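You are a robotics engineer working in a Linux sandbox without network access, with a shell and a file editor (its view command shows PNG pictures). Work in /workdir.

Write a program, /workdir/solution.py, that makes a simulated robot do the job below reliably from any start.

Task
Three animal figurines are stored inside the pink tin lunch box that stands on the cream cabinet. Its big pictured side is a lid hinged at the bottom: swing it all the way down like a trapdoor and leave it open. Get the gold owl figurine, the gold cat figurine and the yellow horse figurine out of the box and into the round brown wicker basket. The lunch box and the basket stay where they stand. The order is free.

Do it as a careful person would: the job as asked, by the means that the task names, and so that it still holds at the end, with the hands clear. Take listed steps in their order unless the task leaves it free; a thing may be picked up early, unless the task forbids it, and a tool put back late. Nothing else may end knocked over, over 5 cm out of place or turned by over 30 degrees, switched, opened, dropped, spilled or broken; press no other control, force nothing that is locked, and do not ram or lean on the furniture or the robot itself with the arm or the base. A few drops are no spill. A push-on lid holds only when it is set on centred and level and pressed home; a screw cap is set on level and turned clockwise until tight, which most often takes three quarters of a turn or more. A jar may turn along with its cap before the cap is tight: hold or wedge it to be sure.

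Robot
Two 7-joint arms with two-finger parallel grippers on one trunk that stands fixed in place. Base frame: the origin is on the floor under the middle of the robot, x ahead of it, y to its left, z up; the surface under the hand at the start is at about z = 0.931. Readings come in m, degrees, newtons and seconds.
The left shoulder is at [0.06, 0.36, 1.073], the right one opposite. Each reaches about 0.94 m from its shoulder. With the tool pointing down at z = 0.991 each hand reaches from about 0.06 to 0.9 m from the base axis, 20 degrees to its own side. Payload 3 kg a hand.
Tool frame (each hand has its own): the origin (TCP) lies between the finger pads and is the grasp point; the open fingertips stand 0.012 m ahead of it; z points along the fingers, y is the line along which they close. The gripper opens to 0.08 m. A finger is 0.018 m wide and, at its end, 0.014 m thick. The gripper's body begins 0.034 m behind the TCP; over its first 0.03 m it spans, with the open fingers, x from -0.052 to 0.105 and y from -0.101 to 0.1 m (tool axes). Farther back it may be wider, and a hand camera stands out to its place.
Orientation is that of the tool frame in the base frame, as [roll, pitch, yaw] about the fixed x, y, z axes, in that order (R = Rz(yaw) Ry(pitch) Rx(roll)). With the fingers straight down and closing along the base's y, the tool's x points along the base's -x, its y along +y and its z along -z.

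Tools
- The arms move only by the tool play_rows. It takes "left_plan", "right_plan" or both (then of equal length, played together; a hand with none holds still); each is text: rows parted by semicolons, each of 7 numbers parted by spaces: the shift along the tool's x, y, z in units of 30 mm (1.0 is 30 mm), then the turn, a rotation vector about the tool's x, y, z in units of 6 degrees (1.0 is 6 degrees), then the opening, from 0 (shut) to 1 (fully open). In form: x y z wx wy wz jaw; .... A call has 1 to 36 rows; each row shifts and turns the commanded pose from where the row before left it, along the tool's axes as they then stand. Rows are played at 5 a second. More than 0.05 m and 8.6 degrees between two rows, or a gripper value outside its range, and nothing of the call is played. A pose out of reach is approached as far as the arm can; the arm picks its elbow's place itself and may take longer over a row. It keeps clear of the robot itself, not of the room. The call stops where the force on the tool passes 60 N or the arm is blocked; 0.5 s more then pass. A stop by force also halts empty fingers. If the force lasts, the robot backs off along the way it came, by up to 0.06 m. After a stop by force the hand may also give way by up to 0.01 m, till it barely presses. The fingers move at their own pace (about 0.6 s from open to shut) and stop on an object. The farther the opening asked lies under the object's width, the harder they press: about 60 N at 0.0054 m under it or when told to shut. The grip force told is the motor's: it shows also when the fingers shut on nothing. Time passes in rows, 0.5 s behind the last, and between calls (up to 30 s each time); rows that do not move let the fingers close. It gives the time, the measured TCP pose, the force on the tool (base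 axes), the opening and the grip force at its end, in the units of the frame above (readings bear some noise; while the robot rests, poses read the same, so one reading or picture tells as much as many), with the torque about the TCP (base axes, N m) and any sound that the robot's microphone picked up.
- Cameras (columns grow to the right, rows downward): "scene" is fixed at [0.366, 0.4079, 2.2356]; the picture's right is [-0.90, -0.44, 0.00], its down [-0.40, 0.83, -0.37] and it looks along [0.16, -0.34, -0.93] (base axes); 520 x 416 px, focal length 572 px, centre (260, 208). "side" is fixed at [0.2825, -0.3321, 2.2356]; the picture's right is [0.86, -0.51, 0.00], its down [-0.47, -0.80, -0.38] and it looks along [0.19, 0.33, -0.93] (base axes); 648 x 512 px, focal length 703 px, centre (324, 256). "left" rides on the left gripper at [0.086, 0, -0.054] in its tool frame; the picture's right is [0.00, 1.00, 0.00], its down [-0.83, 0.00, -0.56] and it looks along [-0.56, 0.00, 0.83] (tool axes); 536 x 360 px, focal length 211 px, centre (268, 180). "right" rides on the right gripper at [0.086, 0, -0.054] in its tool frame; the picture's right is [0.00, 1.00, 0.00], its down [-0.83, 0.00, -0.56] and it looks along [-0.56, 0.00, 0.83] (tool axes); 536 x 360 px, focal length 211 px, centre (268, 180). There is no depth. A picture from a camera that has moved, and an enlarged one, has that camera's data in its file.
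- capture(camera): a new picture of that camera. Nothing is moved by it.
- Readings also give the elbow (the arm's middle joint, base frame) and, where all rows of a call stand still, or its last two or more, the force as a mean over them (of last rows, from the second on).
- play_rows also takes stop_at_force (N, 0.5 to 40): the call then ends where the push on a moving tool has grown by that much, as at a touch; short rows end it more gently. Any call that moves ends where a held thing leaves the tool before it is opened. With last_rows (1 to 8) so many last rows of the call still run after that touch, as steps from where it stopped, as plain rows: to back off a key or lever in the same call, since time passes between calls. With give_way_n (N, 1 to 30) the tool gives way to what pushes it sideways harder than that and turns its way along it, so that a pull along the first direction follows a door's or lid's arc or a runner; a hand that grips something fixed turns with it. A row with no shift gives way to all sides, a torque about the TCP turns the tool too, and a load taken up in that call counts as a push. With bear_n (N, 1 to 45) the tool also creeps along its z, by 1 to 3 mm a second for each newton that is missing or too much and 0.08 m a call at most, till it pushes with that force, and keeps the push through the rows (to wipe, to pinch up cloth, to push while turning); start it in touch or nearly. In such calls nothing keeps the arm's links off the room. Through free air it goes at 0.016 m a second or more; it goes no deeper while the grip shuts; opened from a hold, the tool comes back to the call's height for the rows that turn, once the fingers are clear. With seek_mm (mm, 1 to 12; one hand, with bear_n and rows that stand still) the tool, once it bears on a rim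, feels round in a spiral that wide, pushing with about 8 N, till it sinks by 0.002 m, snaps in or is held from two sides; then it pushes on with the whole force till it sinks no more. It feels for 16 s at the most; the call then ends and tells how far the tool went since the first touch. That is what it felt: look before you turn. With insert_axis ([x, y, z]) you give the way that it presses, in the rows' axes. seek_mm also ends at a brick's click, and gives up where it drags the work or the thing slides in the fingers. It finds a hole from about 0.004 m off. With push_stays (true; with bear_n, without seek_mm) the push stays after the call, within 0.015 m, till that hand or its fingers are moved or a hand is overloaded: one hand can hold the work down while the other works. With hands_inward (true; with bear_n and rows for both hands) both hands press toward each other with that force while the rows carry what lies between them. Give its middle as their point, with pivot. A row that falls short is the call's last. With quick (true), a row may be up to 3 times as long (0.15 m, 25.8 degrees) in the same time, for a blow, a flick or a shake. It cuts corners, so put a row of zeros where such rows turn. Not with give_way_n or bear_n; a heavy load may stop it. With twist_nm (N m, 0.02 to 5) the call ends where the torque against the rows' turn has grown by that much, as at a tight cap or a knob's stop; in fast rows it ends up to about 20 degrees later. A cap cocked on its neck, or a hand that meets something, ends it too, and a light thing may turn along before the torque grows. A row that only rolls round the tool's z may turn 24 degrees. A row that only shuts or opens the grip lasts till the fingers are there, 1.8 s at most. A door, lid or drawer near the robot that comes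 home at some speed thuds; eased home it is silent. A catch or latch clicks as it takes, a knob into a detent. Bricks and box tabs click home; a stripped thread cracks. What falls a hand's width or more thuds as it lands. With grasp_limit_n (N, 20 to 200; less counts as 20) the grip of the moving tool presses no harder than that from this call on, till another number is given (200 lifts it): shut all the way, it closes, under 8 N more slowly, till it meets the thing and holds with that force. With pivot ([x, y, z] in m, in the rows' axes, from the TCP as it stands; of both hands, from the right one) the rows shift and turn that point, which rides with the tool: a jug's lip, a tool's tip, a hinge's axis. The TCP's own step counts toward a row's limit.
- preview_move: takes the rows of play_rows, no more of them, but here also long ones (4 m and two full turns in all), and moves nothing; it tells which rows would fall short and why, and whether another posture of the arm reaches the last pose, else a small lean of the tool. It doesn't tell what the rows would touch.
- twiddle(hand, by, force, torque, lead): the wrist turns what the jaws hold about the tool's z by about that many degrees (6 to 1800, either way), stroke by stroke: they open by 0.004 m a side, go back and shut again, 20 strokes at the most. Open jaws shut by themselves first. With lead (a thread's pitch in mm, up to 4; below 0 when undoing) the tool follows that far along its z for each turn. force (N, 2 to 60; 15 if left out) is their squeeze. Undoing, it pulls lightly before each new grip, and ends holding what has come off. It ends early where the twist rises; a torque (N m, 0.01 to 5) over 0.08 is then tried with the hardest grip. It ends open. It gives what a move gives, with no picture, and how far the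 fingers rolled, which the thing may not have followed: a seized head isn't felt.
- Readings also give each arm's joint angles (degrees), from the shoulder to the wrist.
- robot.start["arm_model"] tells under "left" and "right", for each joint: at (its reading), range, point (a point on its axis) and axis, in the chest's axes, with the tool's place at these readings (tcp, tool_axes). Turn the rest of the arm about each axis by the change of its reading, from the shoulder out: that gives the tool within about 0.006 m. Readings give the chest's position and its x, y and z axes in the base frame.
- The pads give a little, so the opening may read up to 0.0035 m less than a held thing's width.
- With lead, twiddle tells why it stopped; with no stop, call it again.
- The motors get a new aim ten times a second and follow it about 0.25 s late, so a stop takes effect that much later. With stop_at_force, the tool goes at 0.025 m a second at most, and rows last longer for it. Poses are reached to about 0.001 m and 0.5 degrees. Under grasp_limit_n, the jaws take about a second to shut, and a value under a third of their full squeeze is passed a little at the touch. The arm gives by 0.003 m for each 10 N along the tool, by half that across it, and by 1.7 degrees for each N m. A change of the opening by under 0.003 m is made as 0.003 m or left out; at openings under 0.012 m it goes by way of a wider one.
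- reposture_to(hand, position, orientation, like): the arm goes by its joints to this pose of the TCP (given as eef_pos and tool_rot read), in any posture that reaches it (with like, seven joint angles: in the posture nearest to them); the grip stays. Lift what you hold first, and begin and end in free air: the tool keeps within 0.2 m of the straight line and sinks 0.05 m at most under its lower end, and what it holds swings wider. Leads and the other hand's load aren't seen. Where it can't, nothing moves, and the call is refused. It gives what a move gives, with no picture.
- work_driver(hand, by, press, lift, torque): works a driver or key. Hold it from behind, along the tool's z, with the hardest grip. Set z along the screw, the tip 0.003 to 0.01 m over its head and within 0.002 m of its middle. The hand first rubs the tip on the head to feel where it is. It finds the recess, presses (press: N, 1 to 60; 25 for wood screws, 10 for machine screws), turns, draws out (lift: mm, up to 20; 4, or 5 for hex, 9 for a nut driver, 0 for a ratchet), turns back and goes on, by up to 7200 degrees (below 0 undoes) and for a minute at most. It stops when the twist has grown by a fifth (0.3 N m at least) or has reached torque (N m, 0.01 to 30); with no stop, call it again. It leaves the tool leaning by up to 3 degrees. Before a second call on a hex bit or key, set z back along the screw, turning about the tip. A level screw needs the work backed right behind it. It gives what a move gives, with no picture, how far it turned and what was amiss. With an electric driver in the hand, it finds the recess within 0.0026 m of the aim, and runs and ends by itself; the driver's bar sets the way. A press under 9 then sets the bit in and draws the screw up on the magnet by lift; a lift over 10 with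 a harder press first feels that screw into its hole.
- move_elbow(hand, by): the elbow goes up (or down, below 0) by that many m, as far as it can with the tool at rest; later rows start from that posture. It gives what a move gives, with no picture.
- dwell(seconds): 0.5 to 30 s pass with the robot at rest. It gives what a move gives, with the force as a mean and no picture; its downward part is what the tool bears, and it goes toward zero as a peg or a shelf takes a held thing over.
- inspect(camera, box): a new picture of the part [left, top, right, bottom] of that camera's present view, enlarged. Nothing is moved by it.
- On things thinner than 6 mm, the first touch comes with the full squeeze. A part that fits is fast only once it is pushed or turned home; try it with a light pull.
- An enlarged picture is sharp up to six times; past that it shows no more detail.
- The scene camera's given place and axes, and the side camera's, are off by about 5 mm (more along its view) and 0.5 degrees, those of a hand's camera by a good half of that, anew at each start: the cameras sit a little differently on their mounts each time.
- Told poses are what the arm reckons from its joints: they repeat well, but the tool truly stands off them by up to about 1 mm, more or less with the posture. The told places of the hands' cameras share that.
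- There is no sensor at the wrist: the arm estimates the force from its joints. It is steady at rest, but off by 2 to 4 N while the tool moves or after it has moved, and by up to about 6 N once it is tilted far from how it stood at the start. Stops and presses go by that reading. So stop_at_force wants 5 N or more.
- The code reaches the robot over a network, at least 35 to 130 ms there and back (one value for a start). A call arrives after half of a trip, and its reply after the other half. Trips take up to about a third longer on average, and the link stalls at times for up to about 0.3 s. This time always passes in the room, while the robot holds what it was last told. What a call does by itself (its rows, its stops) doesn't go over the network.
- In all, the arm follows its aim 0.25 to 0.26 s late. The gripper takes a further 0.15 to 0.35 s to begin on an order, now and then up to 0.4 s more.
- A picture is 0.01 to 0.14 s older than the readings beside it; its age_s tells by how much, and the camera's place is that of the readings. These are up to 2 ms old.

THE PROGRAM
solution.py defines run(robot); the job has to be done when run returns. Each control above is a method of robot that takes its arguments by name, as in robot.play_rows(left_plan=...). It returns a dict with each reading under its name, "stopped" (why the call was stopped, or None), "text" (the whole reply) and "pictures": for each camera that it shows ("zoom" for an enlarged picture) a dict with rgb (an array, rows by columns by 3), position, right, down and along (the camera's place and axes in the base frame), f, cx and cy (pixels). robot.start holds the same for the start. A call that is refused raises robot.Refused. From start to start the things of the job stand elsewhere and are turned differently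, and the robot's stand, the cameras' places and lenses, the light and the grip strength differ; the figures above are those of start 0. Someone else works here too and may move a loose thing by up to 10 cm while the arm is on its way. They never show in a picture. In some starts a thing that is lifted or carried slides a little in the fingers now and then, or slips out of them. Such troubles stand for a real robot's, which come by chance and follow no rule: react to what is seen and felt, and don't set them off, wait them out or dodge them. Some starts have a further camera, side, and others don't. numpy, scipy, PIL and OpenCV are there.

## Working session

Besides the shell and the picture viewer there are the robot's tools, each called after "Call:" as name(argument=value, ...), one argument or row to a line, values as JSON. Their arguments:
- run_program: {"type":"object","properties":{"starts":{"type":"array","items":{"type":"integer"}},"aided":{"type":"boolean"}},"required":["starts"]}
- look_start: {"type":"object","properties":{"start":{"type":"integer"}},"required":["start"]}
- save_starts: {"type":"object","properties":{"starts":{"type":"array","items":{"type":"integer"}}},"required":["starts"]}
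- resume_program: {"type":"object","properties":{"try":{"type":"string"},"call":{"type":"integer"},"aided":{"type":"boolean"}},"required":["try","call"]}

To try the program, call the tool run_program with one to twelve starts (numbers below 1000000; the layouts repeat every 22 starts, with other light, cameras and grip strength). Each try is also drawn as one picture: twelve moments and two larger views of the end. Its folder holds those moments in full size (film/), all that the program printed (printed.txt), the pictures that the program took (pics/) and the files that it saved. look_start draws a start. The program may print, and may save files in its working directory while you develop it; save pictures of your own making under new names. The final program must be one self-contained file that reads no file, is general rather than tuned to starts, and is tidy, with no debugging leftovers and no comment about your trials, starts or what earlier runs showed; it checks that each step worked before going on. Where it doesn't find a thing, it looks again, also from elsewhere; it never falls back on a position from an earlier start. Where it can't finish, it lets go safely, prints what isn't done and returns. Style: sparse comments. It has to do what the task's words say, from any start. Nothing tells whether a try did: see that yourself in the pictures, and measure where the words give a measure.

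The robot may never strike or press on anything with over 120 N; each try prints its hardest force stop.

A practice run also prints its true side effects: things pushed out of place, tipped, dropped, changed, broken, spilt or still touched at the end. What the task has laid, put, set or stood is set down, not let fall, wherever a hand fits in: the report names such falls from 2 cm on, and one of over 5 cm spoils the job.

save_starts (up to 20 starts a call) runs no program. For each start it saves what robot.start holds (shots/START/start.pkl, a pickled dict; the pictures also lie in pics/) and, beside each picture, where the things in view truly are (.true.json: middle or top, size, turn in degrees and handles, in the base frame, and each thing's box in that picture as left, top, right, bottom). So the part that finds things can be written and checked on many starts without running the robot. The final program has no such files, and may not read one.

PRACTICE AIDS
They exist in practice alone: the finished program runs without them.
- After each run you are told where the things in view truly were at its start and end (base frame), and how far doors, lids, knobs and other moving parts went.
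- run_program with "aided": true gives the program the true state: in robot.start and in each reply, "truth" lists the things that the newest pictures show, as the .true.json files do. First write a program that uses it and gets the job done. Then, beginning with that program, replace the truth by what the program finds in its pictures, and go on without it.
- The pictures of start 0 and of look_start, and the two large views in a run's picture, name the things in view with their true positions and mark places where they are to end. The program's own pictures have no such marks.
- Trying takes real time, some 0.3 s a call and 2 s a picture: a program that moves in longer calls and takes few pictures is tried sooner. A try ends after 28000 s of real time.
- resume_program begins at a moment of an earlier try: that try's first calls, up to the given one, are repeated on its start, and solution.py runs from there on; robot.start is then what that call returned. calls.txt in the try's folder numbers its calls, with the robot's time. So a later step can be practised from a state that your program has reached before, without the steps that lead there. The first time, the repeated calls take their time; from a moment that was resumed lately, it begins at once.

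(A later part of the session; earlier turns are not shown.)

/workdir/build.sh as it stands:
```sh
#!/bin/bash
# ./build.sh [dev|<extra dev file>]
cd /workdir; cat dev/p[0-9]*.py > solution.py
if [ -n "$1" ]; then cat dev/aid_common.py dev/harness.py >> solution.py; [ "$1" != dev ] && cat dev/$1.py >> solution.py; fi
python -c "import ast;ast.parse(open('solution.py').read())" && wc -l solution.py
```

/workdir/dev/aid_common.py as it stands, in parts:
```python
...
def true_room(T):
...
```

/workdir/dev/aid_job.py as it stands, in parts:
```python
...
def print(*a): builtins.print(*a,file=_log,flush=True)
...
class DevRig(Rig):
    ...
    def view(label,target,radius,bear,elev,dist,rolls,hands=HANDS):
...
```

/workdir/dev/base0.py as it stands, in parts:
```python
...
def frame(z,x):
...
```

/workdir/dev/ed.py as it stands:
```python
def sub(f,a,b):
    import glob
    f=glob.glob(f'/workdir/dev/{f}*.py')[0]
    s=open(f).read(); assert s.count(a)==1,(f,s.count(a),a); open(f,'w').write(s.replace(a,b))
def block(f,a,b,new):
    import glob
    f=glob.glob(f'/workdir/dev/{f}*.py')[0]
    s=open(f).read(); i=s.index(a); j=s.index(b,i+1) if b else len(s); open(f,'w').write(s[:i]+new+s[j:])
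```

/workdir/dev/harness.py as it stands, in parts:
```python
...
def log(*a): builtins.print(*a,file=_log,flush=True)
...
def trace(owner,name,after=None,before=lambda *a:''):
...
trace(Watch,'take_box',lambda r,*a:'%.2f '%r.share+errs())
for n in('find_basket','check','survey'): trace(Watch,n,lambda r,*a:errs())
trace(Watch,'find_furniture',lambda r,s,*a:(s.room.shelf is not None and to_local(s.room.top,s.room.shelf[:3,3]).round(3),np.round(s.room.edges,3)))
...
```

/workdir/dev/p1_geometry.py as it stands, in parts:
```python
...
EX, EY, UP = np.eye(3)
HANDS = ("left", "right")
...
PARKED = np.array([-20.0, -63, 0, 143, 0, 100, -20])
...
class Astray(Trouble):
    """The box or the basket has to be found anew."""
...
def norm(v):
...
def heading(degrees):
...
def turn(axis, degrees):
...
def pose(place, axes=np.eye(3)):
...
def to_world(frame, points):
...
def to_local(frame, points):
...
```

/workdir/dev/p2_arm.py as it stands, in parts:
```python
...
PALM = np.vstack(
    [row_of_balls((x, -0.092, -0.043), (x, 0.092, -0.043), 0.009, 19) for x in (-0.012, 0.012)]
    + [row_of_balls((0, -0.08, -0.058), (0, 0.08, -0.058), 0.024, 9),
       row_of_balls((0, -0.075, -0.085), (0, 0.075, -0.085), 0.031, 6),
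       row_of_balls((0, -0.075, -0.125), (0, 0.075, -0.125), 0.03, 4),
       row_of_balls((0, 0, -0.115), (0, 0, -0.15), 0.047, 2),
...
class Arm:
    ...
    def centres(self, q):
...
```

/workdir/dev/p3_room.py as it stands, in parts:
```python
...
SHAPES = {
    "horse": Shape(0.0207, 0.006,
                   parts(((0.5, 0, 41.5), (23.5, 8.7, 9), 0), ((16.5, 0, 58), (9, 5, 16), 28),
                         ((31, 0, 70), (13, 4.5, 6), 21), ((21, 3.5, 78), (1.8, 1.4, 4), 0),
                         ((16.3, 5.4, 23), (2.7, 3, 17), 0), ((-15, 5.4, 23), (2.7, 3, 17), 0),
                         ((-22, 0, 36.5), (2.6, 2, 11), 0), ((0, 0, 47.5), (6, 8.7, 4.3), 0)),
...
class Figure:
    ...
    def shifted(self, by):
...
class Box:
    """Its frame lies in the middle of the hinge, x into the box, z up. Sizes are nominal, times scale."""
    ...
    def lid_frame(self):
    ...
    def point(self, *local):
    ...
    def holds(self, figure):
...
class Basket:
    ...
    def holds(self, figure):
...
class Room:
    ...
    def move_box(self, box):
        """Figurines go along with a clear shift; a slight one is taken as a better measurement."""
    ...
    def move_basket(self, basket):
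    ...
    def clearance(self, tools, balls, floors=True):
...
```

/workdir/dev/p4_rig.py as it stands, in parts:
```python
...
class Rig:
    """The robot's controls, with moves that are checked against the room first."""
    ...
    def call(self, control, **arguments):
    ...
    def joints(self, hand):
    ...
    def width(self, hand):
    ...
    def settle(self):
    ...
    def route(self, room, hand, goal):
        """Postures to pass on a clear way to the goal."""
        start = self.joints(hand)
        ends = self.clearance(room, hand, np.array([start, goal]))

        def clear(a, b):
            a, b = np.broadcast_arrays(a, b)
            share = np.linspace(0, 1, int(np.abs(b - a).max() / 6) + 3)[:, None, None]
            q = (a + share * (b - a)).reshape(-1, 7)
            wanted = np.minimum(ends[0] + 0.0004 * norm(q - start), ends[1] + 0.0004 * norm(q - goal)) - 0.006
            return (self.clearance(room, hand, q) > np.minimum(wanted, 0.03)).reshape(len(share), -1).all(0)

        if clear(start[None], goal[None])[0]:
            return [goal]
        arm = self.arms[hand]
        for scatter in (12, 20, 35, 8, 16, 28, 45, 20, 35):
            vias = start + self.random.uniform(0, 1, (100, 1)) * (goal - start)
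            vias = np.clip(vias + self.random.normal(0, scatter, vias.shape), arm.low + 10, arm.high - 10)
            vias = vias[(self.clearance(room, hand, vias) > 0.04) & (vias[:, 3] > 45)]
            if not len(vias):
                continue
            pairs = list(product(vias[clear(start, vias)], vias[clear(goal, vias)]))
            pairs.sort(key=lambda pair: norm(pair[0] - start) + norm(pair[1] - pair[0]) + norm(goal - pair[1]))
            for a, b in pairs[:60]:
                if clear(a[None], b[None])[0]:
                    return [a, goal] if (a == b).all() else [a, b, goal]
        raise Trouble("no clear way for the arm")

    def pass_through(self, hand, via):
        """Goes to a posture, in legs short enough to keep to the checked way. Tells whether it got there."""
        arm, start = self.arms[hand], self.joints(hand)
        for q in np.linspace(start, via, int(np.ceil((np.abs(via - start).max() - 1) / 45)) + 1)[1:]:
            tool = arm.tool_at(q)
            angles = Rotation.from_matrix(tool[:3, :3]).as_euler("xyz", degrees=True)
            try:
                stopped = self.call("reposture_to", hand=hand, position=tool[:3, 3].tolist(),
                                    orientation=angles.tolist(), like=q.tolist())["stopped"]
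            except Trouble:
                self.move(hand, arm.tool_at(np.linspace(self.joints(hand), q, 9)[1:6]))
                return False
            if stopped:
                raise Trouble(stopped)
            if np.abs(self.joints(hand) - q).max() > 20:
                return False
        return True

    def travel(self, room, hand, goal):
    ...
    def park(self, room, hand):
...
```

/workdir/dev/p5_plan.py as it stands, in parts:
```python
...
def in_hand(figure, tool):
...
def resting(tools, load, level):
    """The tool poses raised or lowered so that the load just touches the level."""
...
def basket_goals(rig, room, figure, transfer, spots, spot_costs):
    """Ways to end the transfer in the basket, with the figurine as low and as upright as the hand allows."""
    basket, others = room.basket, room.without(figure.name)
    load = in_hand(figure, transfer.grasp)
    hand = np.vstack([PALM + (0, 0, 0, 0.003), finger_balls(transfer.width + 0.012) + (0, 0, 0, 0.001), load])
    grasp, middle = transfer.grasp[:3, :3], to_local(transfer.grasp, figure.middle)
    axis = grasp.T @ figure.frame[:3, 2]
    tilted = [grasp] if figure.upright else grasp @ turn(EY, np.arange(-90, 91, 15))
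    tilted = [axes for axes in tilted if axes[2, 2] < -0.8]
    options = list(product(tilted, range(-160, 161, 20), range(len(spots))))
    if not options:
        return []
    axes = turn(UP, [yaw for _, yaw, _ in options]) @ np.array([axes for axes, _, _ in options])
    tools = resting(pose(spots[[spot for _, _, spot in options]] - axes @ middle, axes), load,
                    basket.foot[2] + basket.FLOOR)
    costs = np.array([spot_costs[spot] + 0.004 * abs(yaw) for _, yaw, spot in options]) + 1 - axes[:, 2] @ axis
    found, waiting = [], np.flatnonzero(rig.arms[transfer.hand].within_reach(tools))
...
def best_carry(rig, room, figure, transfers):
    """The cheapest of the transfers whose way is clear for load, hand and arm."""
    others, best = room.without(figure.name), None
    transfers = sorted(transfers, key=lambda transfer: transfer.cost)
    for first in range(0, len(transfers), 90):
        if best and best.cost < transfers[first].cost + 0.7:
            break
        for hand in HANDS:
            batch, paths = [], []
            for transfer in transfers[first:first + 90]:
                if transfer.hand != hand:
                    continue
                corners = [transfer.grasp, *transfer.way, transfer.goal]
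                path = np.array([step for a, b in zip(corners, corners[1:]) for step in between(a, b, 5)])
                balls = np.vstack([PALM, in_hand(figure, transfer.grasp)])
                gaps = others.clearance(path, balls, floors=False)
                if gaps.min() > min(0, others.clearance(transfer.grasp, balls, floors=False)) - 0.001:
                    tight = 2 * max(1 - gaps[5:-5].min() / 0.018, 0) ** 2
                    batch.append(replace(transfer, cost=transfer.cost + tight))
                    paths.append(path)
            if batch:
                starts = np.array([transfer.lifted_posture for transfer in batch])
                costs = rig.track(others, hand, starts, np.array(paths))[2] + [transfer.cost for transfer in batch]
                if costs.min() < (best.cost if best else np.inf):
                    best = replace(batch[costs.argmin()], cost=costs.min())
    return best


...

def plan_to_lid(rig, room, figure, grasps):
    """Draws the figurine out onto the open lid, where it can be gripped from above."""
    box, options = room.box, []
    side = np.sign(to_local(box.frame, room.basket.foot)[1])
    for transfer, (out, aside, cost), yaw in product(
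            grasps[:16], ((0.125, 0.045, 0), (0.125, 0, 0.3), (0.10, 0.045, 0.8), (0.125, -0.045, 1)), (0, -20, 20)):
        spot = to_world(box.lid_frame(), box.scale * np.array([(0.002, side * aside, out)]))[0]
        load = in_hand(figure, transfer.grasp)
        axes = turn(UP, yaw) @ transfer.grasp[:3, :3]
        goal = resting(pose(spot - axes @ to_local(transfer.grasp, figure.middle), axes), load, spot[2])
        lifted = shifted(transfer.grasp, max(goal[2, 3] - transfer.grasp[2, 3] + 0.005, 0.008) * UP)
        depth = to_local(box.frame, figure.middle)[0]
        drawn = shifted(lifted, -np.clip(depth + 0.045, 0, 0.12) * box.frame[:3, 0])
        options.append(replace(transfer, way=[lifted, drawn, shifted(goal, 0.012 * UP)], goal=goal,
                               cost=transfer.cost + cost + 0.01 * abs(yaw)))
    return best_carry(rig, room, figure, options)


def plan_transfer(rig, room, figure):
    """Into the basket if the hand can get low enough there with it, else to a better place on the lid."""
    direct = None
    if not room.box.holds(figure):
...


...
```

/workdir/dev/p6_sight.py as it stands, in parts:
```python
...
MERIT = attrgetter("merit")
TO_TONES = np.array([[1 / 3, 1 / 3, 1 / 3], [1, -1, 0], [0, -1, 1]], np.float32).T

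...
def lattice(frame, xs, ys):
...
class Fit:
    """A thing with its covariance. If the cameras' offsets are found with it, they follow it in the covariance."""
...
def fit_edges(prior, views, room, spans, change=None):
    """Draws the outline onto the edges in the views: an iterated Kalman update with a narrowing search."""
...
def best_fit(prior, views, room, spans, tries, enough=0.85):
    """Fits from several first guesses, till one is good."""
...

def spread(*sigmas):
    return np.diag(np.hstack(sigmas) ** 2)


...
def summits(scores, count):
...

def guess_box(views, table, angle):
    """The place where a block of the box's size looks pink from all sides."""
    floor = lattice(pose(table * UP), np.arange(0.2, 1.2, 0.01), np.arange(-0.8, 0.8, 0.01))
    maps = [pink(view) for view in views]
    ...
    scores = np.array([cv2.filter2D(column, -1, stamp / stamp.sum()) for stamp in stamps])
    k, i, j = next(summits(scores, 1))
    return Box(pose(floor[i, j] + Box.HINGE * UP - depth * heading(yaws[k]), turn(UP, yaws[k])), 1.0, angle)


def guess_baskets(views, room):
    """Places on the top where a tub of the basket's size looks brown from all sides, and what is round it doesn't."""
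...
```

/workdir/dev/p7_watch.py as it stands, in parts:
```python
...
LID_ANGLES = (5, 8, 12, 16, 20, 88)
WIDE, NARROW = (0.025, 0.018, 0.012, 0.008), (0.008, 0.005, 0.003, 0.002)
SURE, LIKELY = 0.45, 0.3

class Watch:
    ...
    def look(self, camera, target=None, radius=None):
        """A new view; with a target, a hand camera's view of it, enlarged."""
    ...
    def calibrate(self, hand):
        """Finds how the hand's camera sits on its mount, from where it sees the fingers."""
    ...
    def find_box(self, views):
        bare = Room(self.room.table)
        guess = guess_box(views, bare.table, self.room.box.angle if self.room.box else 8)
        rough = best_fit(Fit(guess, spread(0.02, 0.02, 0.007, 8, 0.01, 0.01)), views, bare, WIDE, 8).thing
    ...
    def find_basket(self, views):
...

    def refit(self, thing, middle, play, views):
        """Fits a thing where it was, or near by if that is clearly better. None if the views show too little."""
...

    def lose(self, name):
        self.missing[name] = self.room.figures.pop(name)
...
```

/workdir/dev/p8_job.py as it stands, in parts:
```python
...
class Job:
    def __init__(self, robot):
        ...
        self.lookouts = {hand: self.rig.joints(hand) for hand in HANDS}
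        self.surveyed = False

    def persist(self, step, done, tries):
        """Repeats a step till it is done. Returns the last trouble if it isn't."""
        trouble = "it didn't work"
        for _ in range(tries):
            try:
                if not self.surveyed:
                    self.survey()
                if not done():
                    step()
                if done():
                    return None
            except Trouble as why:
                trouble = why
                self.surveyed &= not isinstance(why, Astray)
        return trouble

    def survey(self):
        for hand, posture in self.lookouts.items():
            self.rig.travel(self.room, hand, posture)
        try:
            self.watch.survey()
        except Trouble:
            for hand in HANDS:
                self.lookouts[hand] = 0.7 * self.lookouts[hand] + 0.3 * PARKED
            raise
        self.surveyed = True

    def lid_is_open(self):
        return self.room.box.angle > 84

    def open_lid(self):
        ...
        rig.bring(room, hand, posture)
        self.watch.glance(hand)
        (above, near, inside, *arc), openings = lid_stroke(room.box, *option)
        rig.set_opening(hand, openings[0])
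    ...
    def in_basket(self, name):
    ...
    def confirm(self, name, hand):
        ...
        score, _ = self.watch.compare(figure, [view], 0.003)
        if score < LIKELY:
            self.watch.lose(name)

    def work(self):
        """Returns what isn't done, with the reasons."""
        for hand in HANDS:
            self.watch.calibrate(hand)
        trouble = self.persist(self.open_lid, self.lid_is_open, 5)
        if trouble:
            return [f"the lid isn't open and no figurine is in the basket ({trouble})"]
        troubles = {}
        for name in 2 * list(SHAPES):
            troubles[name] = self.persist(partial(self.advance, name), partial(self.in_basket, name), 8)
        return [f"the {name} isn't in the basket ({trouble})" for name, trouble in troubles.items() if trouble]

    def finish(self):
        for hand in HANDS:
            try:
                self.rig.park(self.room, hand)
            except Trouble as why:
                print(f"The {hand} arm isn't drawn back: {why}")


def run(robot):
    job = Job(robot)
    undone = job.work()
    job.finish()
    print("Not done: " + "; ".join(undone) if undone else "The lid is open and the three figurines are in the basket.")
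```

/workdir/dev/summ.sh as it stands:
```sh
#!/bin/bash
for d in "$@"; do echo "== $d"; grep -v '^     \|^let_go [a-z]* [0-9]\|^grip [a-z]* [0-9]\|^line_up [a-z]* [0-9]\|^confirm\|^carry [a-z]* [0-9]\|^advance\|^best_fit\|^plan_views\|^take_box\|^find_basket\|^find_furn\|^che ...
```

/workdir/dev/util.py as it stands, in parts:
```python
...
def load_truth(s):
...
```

View /workdir/v/a.png

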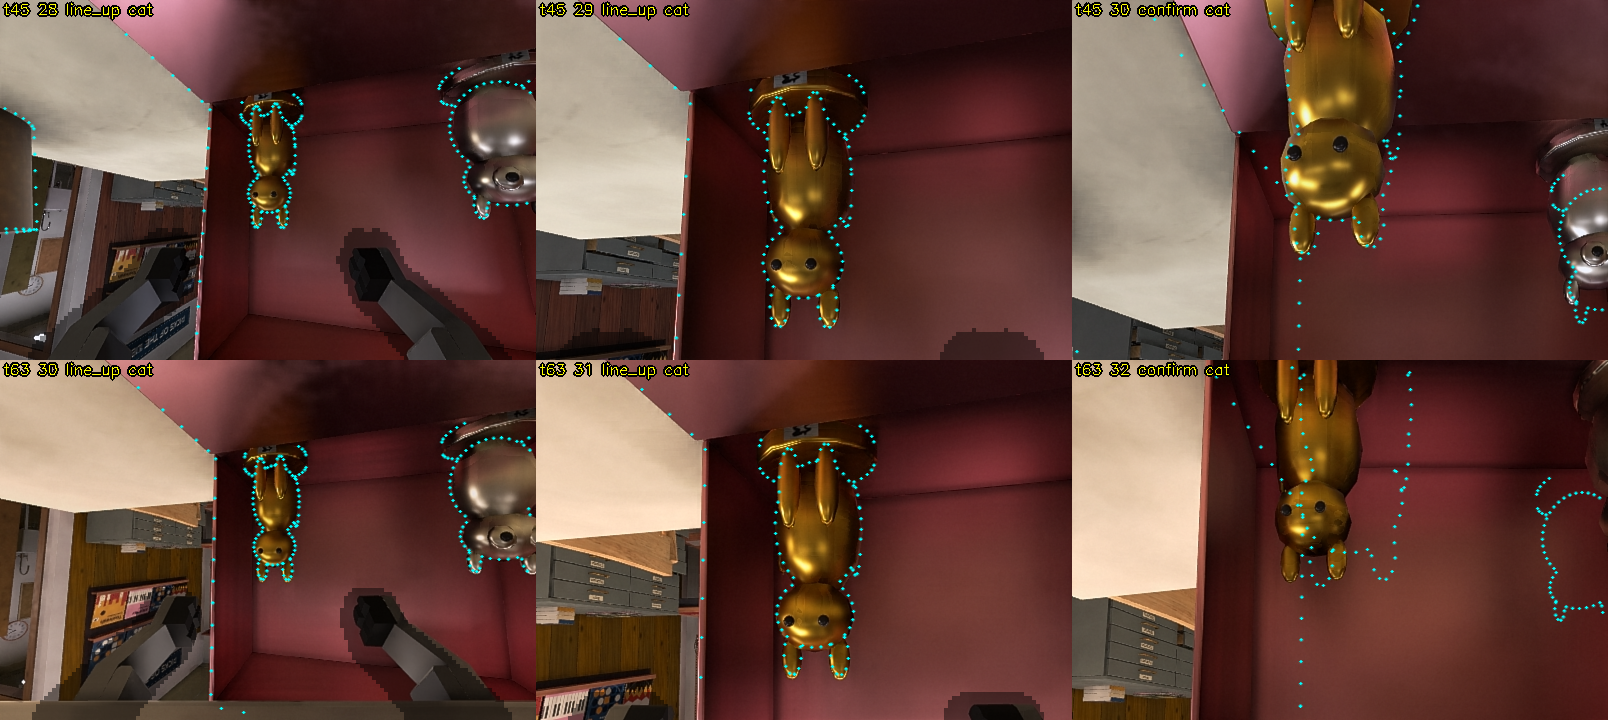

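```bash
cd /workdir && export OMP_NUM_THREADS=1; python - <<'E'
import sys; sys.path.insert(0,'dev')
from util import *
for s in range(22):
    T=load_truth(s)
    try:
        r=true_room(T); print(s,{n:(to_local(r.box.frame,f.frame[:3,3])*1000).round().astype(int).tolist() for n,f in r.figures.items()},end='; ')
    except KeyError as e: pass
E
sed -n '/^plan_lid/,/^plan_views/p' runs/010_start51/log.txt | cut -c1-170; python dev/pics.py 010_start51:10,11,12,13,14 010_start63:14
```

```text
0 {'horse': [40, 0, -2], 'cat': [25, -64, -2], 'owl': [24, 65, -2]}; 1 {'horse': [40, 0, -2], 'cat': [24, -66, -2], 'owl': [24, 65, -2]}; 2 {'horse': [41, 0, -2], 'cat': [25, -66, -2], 'owl': [25, 64, -2]}; 3 {'horse': [32, 0, -2], 'cat': [24, -65, -2], 'owl': [25, 65, -2]}; 4 {'horse': [41, 1, -2], 'cat': [26, -64, -2], 'owl': [25, 65, -2]}; 5 {'horse': [38, 0, -2], 'cat': [24, -65, -2], 'owl': [23, 65, -2]}; 6 {'horse': [40, 0, -2], 'cat': [24, -65, -2], 'owl': [24, 66, -2]}; 7 {'horse': [40, 0, -2], 'cat': [24, -65, -2], 'owl': [25, 65, -2]}; 8 {'horse': [40, 0, -2], 'cat': [24, -65, -2], 'owl': [24, 65, -2]}; 9 {'horse': [39, 0, -2], 'cat': [25, -64, -2], 'owl': [24, 65, -2]}; 10 {'horse': [38, 0, -2], 'cat': [24, -65, -2], 'owl': [23, 64, -2]}; 11 {'horse': [40, 0, -2], 'cat': [24, -65, -2], 'owl': [24, 65, -2]}; 12 {'horse': [40, 0, -2], 'cat': [24, -65, -2], 'owl': [24, 66, -2]}; 13 {'horse': [39, 0, -2], 'cat': [25, -65, -2], 'owl': [23, 65, -2]}; 14 {'horse': [40, 0, -2], 'cat': [26, -65, -2], 'owl': [24, 65, -2]}; 15 {'horse': [40, 0, -2], 'cat': [24, -65, -2], 'owl': [24, 65, -2]}; 16 {'horse': [40, 0, -2], 'cat': [25, -65, -2], 'owl': [23, 65, -2]}; 17 {'horse': [39, 0, -2], 'cat': [24, -64, -2], 'owl': [23, 66, -2]}; 18 {'horse': [38, 0, -2], 'cat': [24, -65, -2], 'owl':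 [23, 65, -2]}; 19 {'horse': [39, 0, -2], 'cat': [24, -65, -2], 'owl': [23, 65, -2]}; 20 {'horse': [39, 0, -2], 'cat': [25, -65, -2], 'owl': [23, 65, -2]}; 21 {'horse': [38, 0, -2], 'cat': [24, -64, -2], 'owl': [22, 65, -2]}; plan_lid  0.2s ((18, 0.04, 1), 'left')
     #20 repo l 20.7 [0.7413, 0.0436, 1.1414] F [1.1, 1.5, 0.3] w 0.08 q [ 22  34  17  66 -44  78 -74] dq 0 gap 0.082 
     #21 repo l 22.2 [0.8033, 0.1336, 1.1531] F [0.2, 0.4, -0.3] w 0.08 q [  6  34  18  65 -16  66 -70] dq 0 gap 0.062 
     pic 10 left 
check  0.0s box err [-0.1  0.6 -1.5 -0.2  0.3 -0.1] true [0.845 0.091] basket err [-0.5 -0.5 -1.5 -1.   2.7] true [0.81, -0.243]
     #24 play l 25.3 [0.8031, 0.134, 1.1528] F [0.5, 0.5, -0.4] w 0.0225 q [  6  34  18  65 -16  66 -70]  gap 0.062 
     #25 play l 27.4 [0.8165, 0.134, 1.1128] F [-0.7, 0.1, 1.0] w 0.0225 q [  6  37  18  66 -17  62 -70]  gap 0.057 
     #26 play l 29.4 [0.8224, 0.1338, 1.0928] F [0.0, 1.5, 2.1] w 0.0225 q [  6  38  17  66 -18  60 -70]  gap 0.056 
     #27 play l 37.2 [0.7117, 0.1416, 0.977] F [-0.6, 1.0, 0.5] w 0.0798 q [ 12  21   4 116 -43  11 -39]  gap 0.082 
     #28 play l 37.9 [0.7098, 0.1407, 0.9682] F [-0.3, 1.0, 2.0] w 0.0798 q [ 13  22   3 116 -44  10 -37]  gap 0.082 
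LIDSTEP [0.853, 0.09, 0.927] 88.2 0.0798
     #30 play l 40.4 [0.6907, 0.1421, 0.9686] F [-0.2, 1.5, 0.0] w 0.0798 q [ 14  19   1 120 -47   9 -34]  gap 0.080 
LIDSTEP [0.853, 0.09, 0.927] 88.2 0.0798
     #32 play l 42.1 [0.6888, 0.1422, 1.0881] F [0.2, -0.9, -0.8] w 0.0798 q [  7   7  12 119 -26  22 -54]  gap 0.082 
plan_views  0.1s left
```

View /workdir/v/a.png

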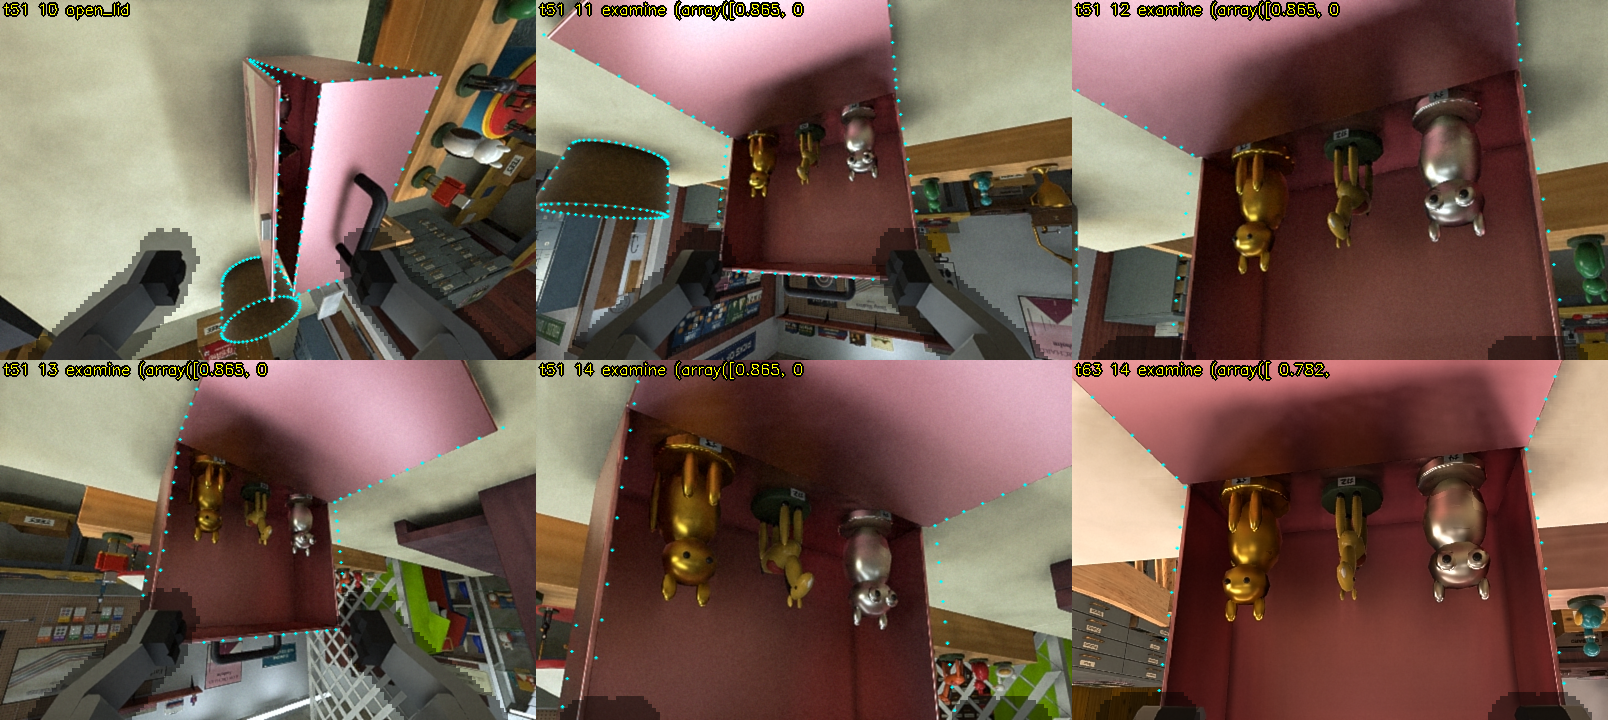

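```bash
cd /workdir && grep -h plan_lid runs/010*/log.txt; python - <<'E'
import sys; sys.path.insert(0,'dev')
from ed import *
block('p5','def plan_to_lid(','def plan_transfer','''def plan_to_lid(rig, room, figure, grasps):
    """Draws the figurine out onto the open lid, where it can be gripped from above."""
    box, options = room.box, []
    side = np.sign(to_local(box.frame, room.basket.foot)[1])
    outward = -np.clip(to_local(box.frame, figure.middle)[0] + 0.045, 0, 0.12) * box.frame[:3, 0]
    # A foot that touches the lid's edge would take the box along, so it is swung inward before the lift.
    swing = turn(box.frame[:3, 1], -5 * (figure.upright and box.holds(figure)))
    spots = ((0.125, 0.045, 0), (0.125, 0, 0.3), (0.10, 0.045, 0.8), (0.125, -0.045, 1))
    for transfer, (out, aside, cost), yaw, lift in product(grasps[:16], spots, (0, -20, 20), (0.026, 0.018)):
        spot = to_world(box.lid_frame(), box.scale * np.array([(0.002, side * aside, out)]))[0]
        grasp, axes = transfer.grasp, turn(UP, yaw) @ transfer.grasp[:3, :3]
        goal = resting(pose(spot - axes @ to_local(grasp, figure.middle), axes), in_hand(figure, grasp), spot[2])
        swung = pose(grasp[:3, 3] + 0.003 * UP, swing @ grasp[:3, :3])
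        way = [swung, shifted(swung, (lift - 0.003) * UP), shifted(grasp, 0.026 * UP + outward),
               shifted(goal, 0.02 * UP)]
        options.append(replace(transfer, way=way, goal=goal, cost=transfer.cost + cost + 0.01 * abs(yaw) - 60 * lift))
    return best_carry(rig, room, figure, options)


''')
block('p5','''                balls = np.vstack([PALM, in_hand''','''                    batch.append''','''                load = in_hand(figure, transfer.grasp)
                palm, gaps = (others.clearance(path, balls, floors=False) for balls in (PALM, load))
                least = min(0, others.clearance(transfer.grasp, load, floors=False)) - 0.001
                if palm.min() > 0.001 and gaps.min() > least:
                    tight = 2 * max(1 - np.minimum(palm, gaps)[9:-5].min() / 0.018, 0) ** 2
''')
block('p7','    def refit(self','    def lose(self','''    def far_views(self):
        return [self.look(camera) for camera in self.lenses if camera not in HANDS]

    def track(self, thing, middle, play, views):
        """Fits a thing anew, with the fixed cameras' help if the views leave doubt. Returns the fit and the views."""
        fit = refit(thing, play, [view for view in views if norm(view.eye - middle) < 0.4], self.room)
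        if fit.merit < 0.55:
            views = views + self.far_views()
            fit = refit(thing, play, views, self.room)
        return fit, views

    def check_box(self, views):
        room, play = self.room, spread(0.008, 0.005, 0.0005, 2, 0.001, 1)
        fit, views = self.track(room.box, room.box.point(0, 0, 0.08), play, views)
        if fit.count < 25:
            return
        if fit.share < 0.7:
            swung = max((fit_edges(Fit(replace(room.box, angle=angle), play), views, room, NARROW)
                         for angle in range(8, 89, 8)), key=MERIT)
            fit = swung if swung.merit > fit.merit + 0.15 else fit
        if fit.share < 0.55:
            raise Astray("the lunch box isn't as expected")
        room.move_box(fit.thing)

    def check_basket(self, views):
        basket = self.room.basket
        fit, views = self.track(basket, basket.foot + basket.height * UP, spread(0.012, 0.012, 0.001, 0.001), views)
        if fit.share > 0.5:
            self.room.move_basket(fit.thing)
        elif fit.count > 25:
            self.find_basket(views)

    def check(self, views):
        self.check_box(views)
        self.check_basket(views)

    def glance(self, hand):
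        self.rig.settle()
        return [self.look(hand)]

''')
sub('p6','''def spread(''','''def refit(thing, play, views, room):
    """Fits a thing where it was, or near by if that is clearly better."""
    fit = fit_edges(Fit(thing, play / 100), views, room, NARROW[2:]) if views else Fit(thing, play)
    if fit.count > 25 and fit.share < 0.88:
        moved = best_fit(Fit(thing, play), views, room, NARROW, 8, 0.9)
        if moved.share > fit.share + 0.08 and moved.count > 0.8 * fit.count:
            return moved
    return fit


def spread(''')
sub('p7','WIDE, NARROW = (0.025, 0.018, 0.012, 0.008), (0.008, 0.005, 0.003, 0.002)\n','')
sub('p6','TO_TONES =','WIDE, NARROW = (0.025, 0.018, 0.012, 0.008), (0.008, 0.005, 0.003, 0.002)\nTO_TONES =')
sub('p6','def guess_box(views, table, angle):','def guess_box(views, room):')
sub('p6','''    floor = lattice(pose(table * UP), np.arange(0.2, 1.2''','''    floor = lattice(pose(room.table * UP), np.arange(0.2, 1.2''')
block('p6','''    k, i, j = next(summits''','''def guess_baskets''','''    if room.box:
        scores[:, norm(floor - room.box.point(depth, 0, 0)) > 0.16] = -99
    k, i, j = next(summits(scores, 1))
    frame = pose(floor[i, j] + Box.HINGE * UP - depth * heading(yaws[k]), turn(UP, yaws[k]))
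    return replace(room.box, frame=frame) if room.box else Box(frame, 1.0, 8)


''')
sub('p7','guess_box(views, bare.table, self.room.box.angle if self.room.box else 8)','guess_box(views, self.room)')
sub('p8','''        self.watch.glance(hand)
        (above''','''        self.watch.check(self.watch.glance(hand))
        (above''')
sub('p8','''        watch.glance(hand)
        score''','''        watch.check(watch.glance(hand))
        score''')
s=open('dev/p8_job.py').read().replace('    self.watch.glance(hand)\n','    self.watch.check_basket(self.watch.glance(hand))\n'); open('dev/p8_job.py','w').write(s)
sub('p8','''        if score < LIKELY:
            self.watch.lose(name)
''','''        if score < LIKELY:
            self.watch.lose(name)
        self.watch.check([self.watch.look(hand)])
''')
block('p8','    def persist(self','    def lid_is_open','''    def persist(self, step, done, tries):
        """Repeats a step till it is done. Returns the last trouble."""
        trouble = "it didn't work"
        for _ in range(tries):
            if done():
                break
            try:
                step()
            except Trouble as why:
                trouble = why
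                if isinstance(why, Astray):
                    self.survey()
        return trouble

    def survey(self):
        """Looks round from where the hands are, and if that fails from other places."""
        for share in (0, 0.3, -0.2, 0.7):
            try:
                return self.watch.survey()
            except Trouble:
                for hand, posture in self.lookouts.items():
                    self.rig.travel(self.room, hand, posture + share * (PARKED - posture))
        return self.watch.survey()

''')
sub('p8','        self.surveyed = False\n','        self.troubles = {}\n')
block('p8','    def work(self',None,'''    def work(self):
        for hand in HANDS:
            self.watch.calibrate(hand)
        self.survey()
        for name in 2 * list(SHAPES):
            self.troubles["lid"] = self.persist(self.open_lid, self.lid_is_open, 5)
            if not self.lid_is_open():
                return
            self.troubles[name] = self.persist(partial(self.advance, name), partial(self.in_basket, name), 10)

    def finish(self):
        for hand in HANDS:
            try:
                self.rig.park(self.room, hand)
            except Trouble as why:
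                print(f"The {hand} arm isn't drawn back: {why}.")
        if not self.lid_is_open():
            print(f"Not done: the lid isn't open ({self.troubles.get('lid', 'not tried')}).")
        for name in SHAPES:
            if not self.in_basket(name):
                print(f"Not done: the {name} isn't in the basket ({self.troubles.get(name, 'not finished')}).")


def run(robot):
    job = Job(robot)
    try:
        job.work()
    except Trouble as why:
        print(f"Giving up: {why}.")
    job.finish()
''')
sub('p8','return self.room.box.angle > 84','return self.room.box is not None and self.room.box.angle > 84')
sub('p4','''            if np.abs(self.joints(hand) - q).max() > 20:
''','''            if norm(np.subtract(*arm.centres(np.array([self.joints(hand), q])))).max() > 0.06:
''')
block('p4','''        def clear(a, b):''','''            vias = start +''','''        def clear(a, b, margin):
            a, b = np.broadcast_arrays(a, b)
            share = np.linspace(0, 1, int(np.abs(b - a).max() / 6) + 3)[:, None, None]
            q = (a + share * (b - a)).reshape(-1, 7)
            wanted = np.minimum(ends[0] + 0.0004 * norm(q - start), ends[1] + 0.0004 * norm(q - goal)) - 0.006
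            return (self.clearance(room, hand, q) > np.minimum(wanted, margin)).reshape(len(share), -1).all(0)

        arm = self.arms[hand]
        for margin, scatter in product((0.045, 0.03, 0.022), (12, 20, 35)):
            if clear(start[None], goal[None], margin)[0]:
                return [goal]
''')
sub('p4','vias[clear(start, vias)], vias[clear(goal, vias)]','vias[clear(start, vias, margin)], vias[clear(goal, vias, margin)]')
sub('p4','clear(a[None], b[None])[0]','clear(a[None], b[None], margin)[0]')
sub('p4','vias) > 0.04)','vias) > margin + 0.005)')
sub('harness',"for n in('find_basket','check','survey')","trace(None,'refit',lambda r,*a:'%s share %.2f n %d views %d'%(type(r.thing).__name__,r.share,r.count,len(a[2])))\nfor n in('find_basket','check_basket','survey')")
E
cat > dev/x_lid.py <<'E'
def _follow(s,hand,goals,speed=0.12,openings=None,_old=Rig.follow,**k):
    def tell(lab):
        s.call('inspect',camera=hand,box=[0,0,500,360]); l=T['lunch box lid']; log('LIDSTEP',lab,l['pivot'],l['now'],s.width(hand))
    if openings is not None and len(goals)>10:
        for i,j in ((0,3),(3,6),(6,10),(10,23),(23,28),(28,33),(33,37)):
            r=_old(s,hand,goals[i:j],speed,openings[i:j],**k); tell(j)
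        return r
    return _old(s,hand,goals,speed,openings,**k)
Rig.follow=_follow
E
sed -i 's/\^best_fit/^best_fit\\|^refit/' dev/summ.sh; ./build.sh x_lid
```

```text
plan_lid  0.4s ((10, 0.075, -1), 'left')
plan_lid  0.3s ((10, -0.075, 1), 'left')
plan_lid  0.2s ((18, 0.04, 1), 'left')
plan_lid  0.3s ((10, -0.075, 1), 'left')
plan_lid  0.2s ((10, -0.04, -1), 'left')
plan_lid  0.2s ((10, 0.075, -1), 'right')
1929 solution.py
```

Call:
run_program(
  starts=[51,63,45,47],
  aided=true,
)

```text
start 51: the program ran to its end; ended at 347 s after 251 calls; force stops 0; side effects: none; picture: runs/011_start51/film.png
truly, at the start (base frame, m): lunch box lid middle [0.835, 0.092, 1.012], turned to 7.0 degrees (shut 0.0, open 90.0); owl figurine middle [0.874, 0.154, 0.965], turned -94.0 degrees; wicker basket middle [0.81, -0.243, 0.97], turned 4.0 degrees; horse figurine middle [0.877, 0.089, 0.962], turned -94.0 degrees; cat figurine middle [0.864, 0.025, 0.968], turned -94.0 degrees; paperback book middle [0.621, 0.461, 1.052], turned -4.0 degrees; paperback book middle [0.627, 0.484, 1.052], turned -4.0 degrees; paperback book middle [0.627, 0.507, 1.052], turned -4.0 degrees; paperback book middle [0.623, 0.531, 1.052], turned -4.0 degrees; paperback book middle [0.628, 0.556, 1.052], turned -4.0 degrees
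truly, at the end (base frame, m): lunch box lid middle [0.769, 0.098, 0.929], turned to 88.2 degrees (shut 0.0, open 90.0); owl figurine middle [0.791, -0.214, 0.967], turned -173.0 degrees; wicker basket middle [0.812, -0.245, 0.97], turned 3.0 degrees; horse figurine middle [0.834, -0.246, 0.963], turned -94.0 degrees; cat figurine middle [0.801, -0.281, 0.97], turned -94.0 degrees; paperback book middle [0.621, 0.461, 1.052], turned -4.0 degrees; paperback book middle [0.627, 0.484, 1.052], turned -4.0 degrees; paperback book middle [0.627, 0.507, 1.052], turned -4.0 degrees; paperback book middle [0.623, 0.531, 1.052], turned -4.0 degrees; paperback book middle [0.628, 0.556, 1.052], turned -4.0 degrees; paperback book middle [0.628, 0.579, 1.052], turned -4.0 degrees
truly, parts that move: lunch box lid turns from 0 (shut) to 90 (open) degrees: 7 at the start, 7 to 88.2 on the way, 88.2 at the end
events: [] cpu 56

start 63: the program ran to its end; ended at 288 s after 228 calls; force stops 0; side effects: none; picture: runs/011_start63/film.png
truly, at the start (base frame, m): lunch box lid middle [0.758, -0.327, 1.021], turned to 7.0 degrees (shut 0.0, open 90.0); owl figurine middle [0.824, -0.297, 0.977], turned -128.0 degrees; wicker basket middle [0.461, -0.486, 0.982], turned -142.0 degrees; horse figurine middle [0.79, -0.353, 0.973], turned -128.0 degrees; cat figurine middle [0.745, -0.4, 0.98], turned -128.0 degrees
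truly, at the end (base frame, m): lunch box lid middle [0.7, -0.281, 0.939], turned to 88.2 degrees (shut 0.0, open 90.0); owl figurine middle [0.432, -0.462, 0.979], turned -81.0 degrees; wicker basket middle [0.46, -0.486, 0.982], turned -142.0 degrees; horse figurine middle [0.487, -0.481, 0.975], turned -130.0 degrees; cat figurine middle [0.441, -0.513, 0.982], turned -126.0 degrees
truly, parts that move: lunch box lid turns from 0 (shut) to 90 (open) degrees: 7 at the start, 7 to 88.2 on the way, 88.2 at the end
events: [] cpu 46

start 45: the program ran to its end; ended at 441 s after 321 calls; force stops 0; side effects: none; picture: runs/011_start45/film.png
truly, at the start (base frame, m): lunch box lid middle [0.695, 0.133, 1.018], turned to 7.0 degrees (shut 0.0, open 90.0); owl figurine middle [0.737, 0.194, 0.971], turned -96.0 degrees; wicker basket middle [0.615, -0.194, 0.975], turned 30.0 degrees; horse figurine middle [0.738, 0.128, 0.968], turned -96.0 degrees; cat figurine middle [0.723, 0.064, 0.974], turned -96.0 degrees; paperback book middle [0.602, 0.498, 1.06], turned -6.0 degrees; paperback book middle [0.609, 0.521, 1.06], turned -6.0 degrees; paperback book middle [0.61, 0.544, 1.06], turned -6.0 degrees; lunch box middle [0.75, 0.127, 1.031], turned -96.0 degrees; paperback book middle [0.607, 0.567, 1.06], turned -6.0 degrees; paperback book middle [0.613, 0.592, 1.06], turned -6.0 degrees
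truly, at the end (base frame, m): lunch box lid middle [0.62, 0.141, 0.934], turned to 88.2 degrees (shut 0.0, open 90.0); owl figurine middle [0.584, -0.199, 0.973], turned -116.0 degrees; wicker basket middle [0.616, -0.198, 0.975], turned 32.0 degrees; horse figurine middle [0.622, -0.156, 0.969], turned -91.0 degrees; cat figurine middle [0.637, -0.209, 0.95], turned 128.0 degrees; paperback book middle [0.602, 0.498, 1.06], turned -6.0 degrees; paperback book middle [0.609, 0.521, 1.06], turned -6.0 degrees; paperback book middle [0.61, 0.544, 1.06], turned -6.0 degrees; paperback book middle [0.607, 0.567, 1.06], turned -6.0 degrees; paperback book middle [0.613, 0.592, 1.06], turned -6.0 degrees; paperback book middle [0.614, 0.615, 1.06], turned -6.0 degrees
truly, parts that move: lunch box lid turns from 0 (shut) to 90 (open) degrees: 7 at the start, 7 to 88.2 on the way, 88.2 at the end
events: ['#149 carry cat: stopped in row 5 (right hand): the held thing left the tool; the comma', "#266 carry owl: the hand didn't get where it should"] cpu 80

start 47: the program ran to its end; ended at 336 s after 258 calls; force stops 0; side effects: none; picture: runs/011_start47/film.png
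truly, at the start (base frame, m): lunch box lid middle [0.623, 0.225, 1.031], turned to 7.2 degrees (shut 0.0, open 90.0); owl figurine middle [0.658, 0.29, 0.982], turned -90.0 degrees; wicker basket middle [0.823, -0.026, 0.986], turned -151.0 degrees; horse figurine middle [0.659, 0.225, 0.978], turned -90.0 degrees; cat figurine middle [0.659, 0.16, 0.985], turned -90.0 degrees; paperback book middle [0.542, 0.577, 1.071], turned 0.0 degrees; paperback book middle [0.546, 0.6, 1.071], turned 0.0 degrees; paperback book middle [0.545, 0.624, 1.071], turned 0.0 degrees; paperback book middle [0.539, 0.647, 1.071], turned 0.0 degrees; paperback book middle [0.542, 0.672, 1.071], turned 0.0 degrees; paperback book middle [0.54, 0.695, 1.071], turned 0.0 degrees; paperback book middle [0.542, 0.72, 1.071], turned 0.0 degrees; lunch box middle [0.68, 0.225, 1.045], turned -90.0 degrees; paperback book middle [0.544, 0.743, 1.071], turned 0.0 degrees
truly, at the end (base frame, m): lunch box lid middle [0.555, 0.213, 0.946], turned to 88.2 degrees (shut 0.0, open 90.0); owl figurine middle [0.839, 0.001, 0.984], turned -65.0 degrees; wicker basket middle [0.823, -0.026, 0.986], turned -151.0 degrees; horse figurine middle [0.832, -0.053, 0.98], turned -91.0 degrees; cat figurine middle [0.79, -0.016, 0.987], turned -90.0 degrees; paperback book middle [0.542, 0.577, 1.071], turned 0.0 degrees; paperback book middle [0.546, 0.6, 1.071], turned 0.0 degrees; paperback book middle [0.545, 0.624, 1.071], turned 0.0 degrees; paperback book middle [0.539, 0.647, 1.071], turned 0.0 degrees; paperback book middle [0.542, 0.672, 1.071], turned 0.0 degrees; paperback book middle [0.54, 0.695, 1.071], turned 0.0 degrees; paperback book middle [0.542, 0.72, 1.071], turned 0.0 degrees
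truly, parts that move: lunch box lid turns from 0 (shut) to 90 (open) degrees: 7.2 at the start, 7.2 to 88.2 on the way, 88.2 at the end
events: ["#187 line_up owl: the owl isn't where it was"] cpu 64
```

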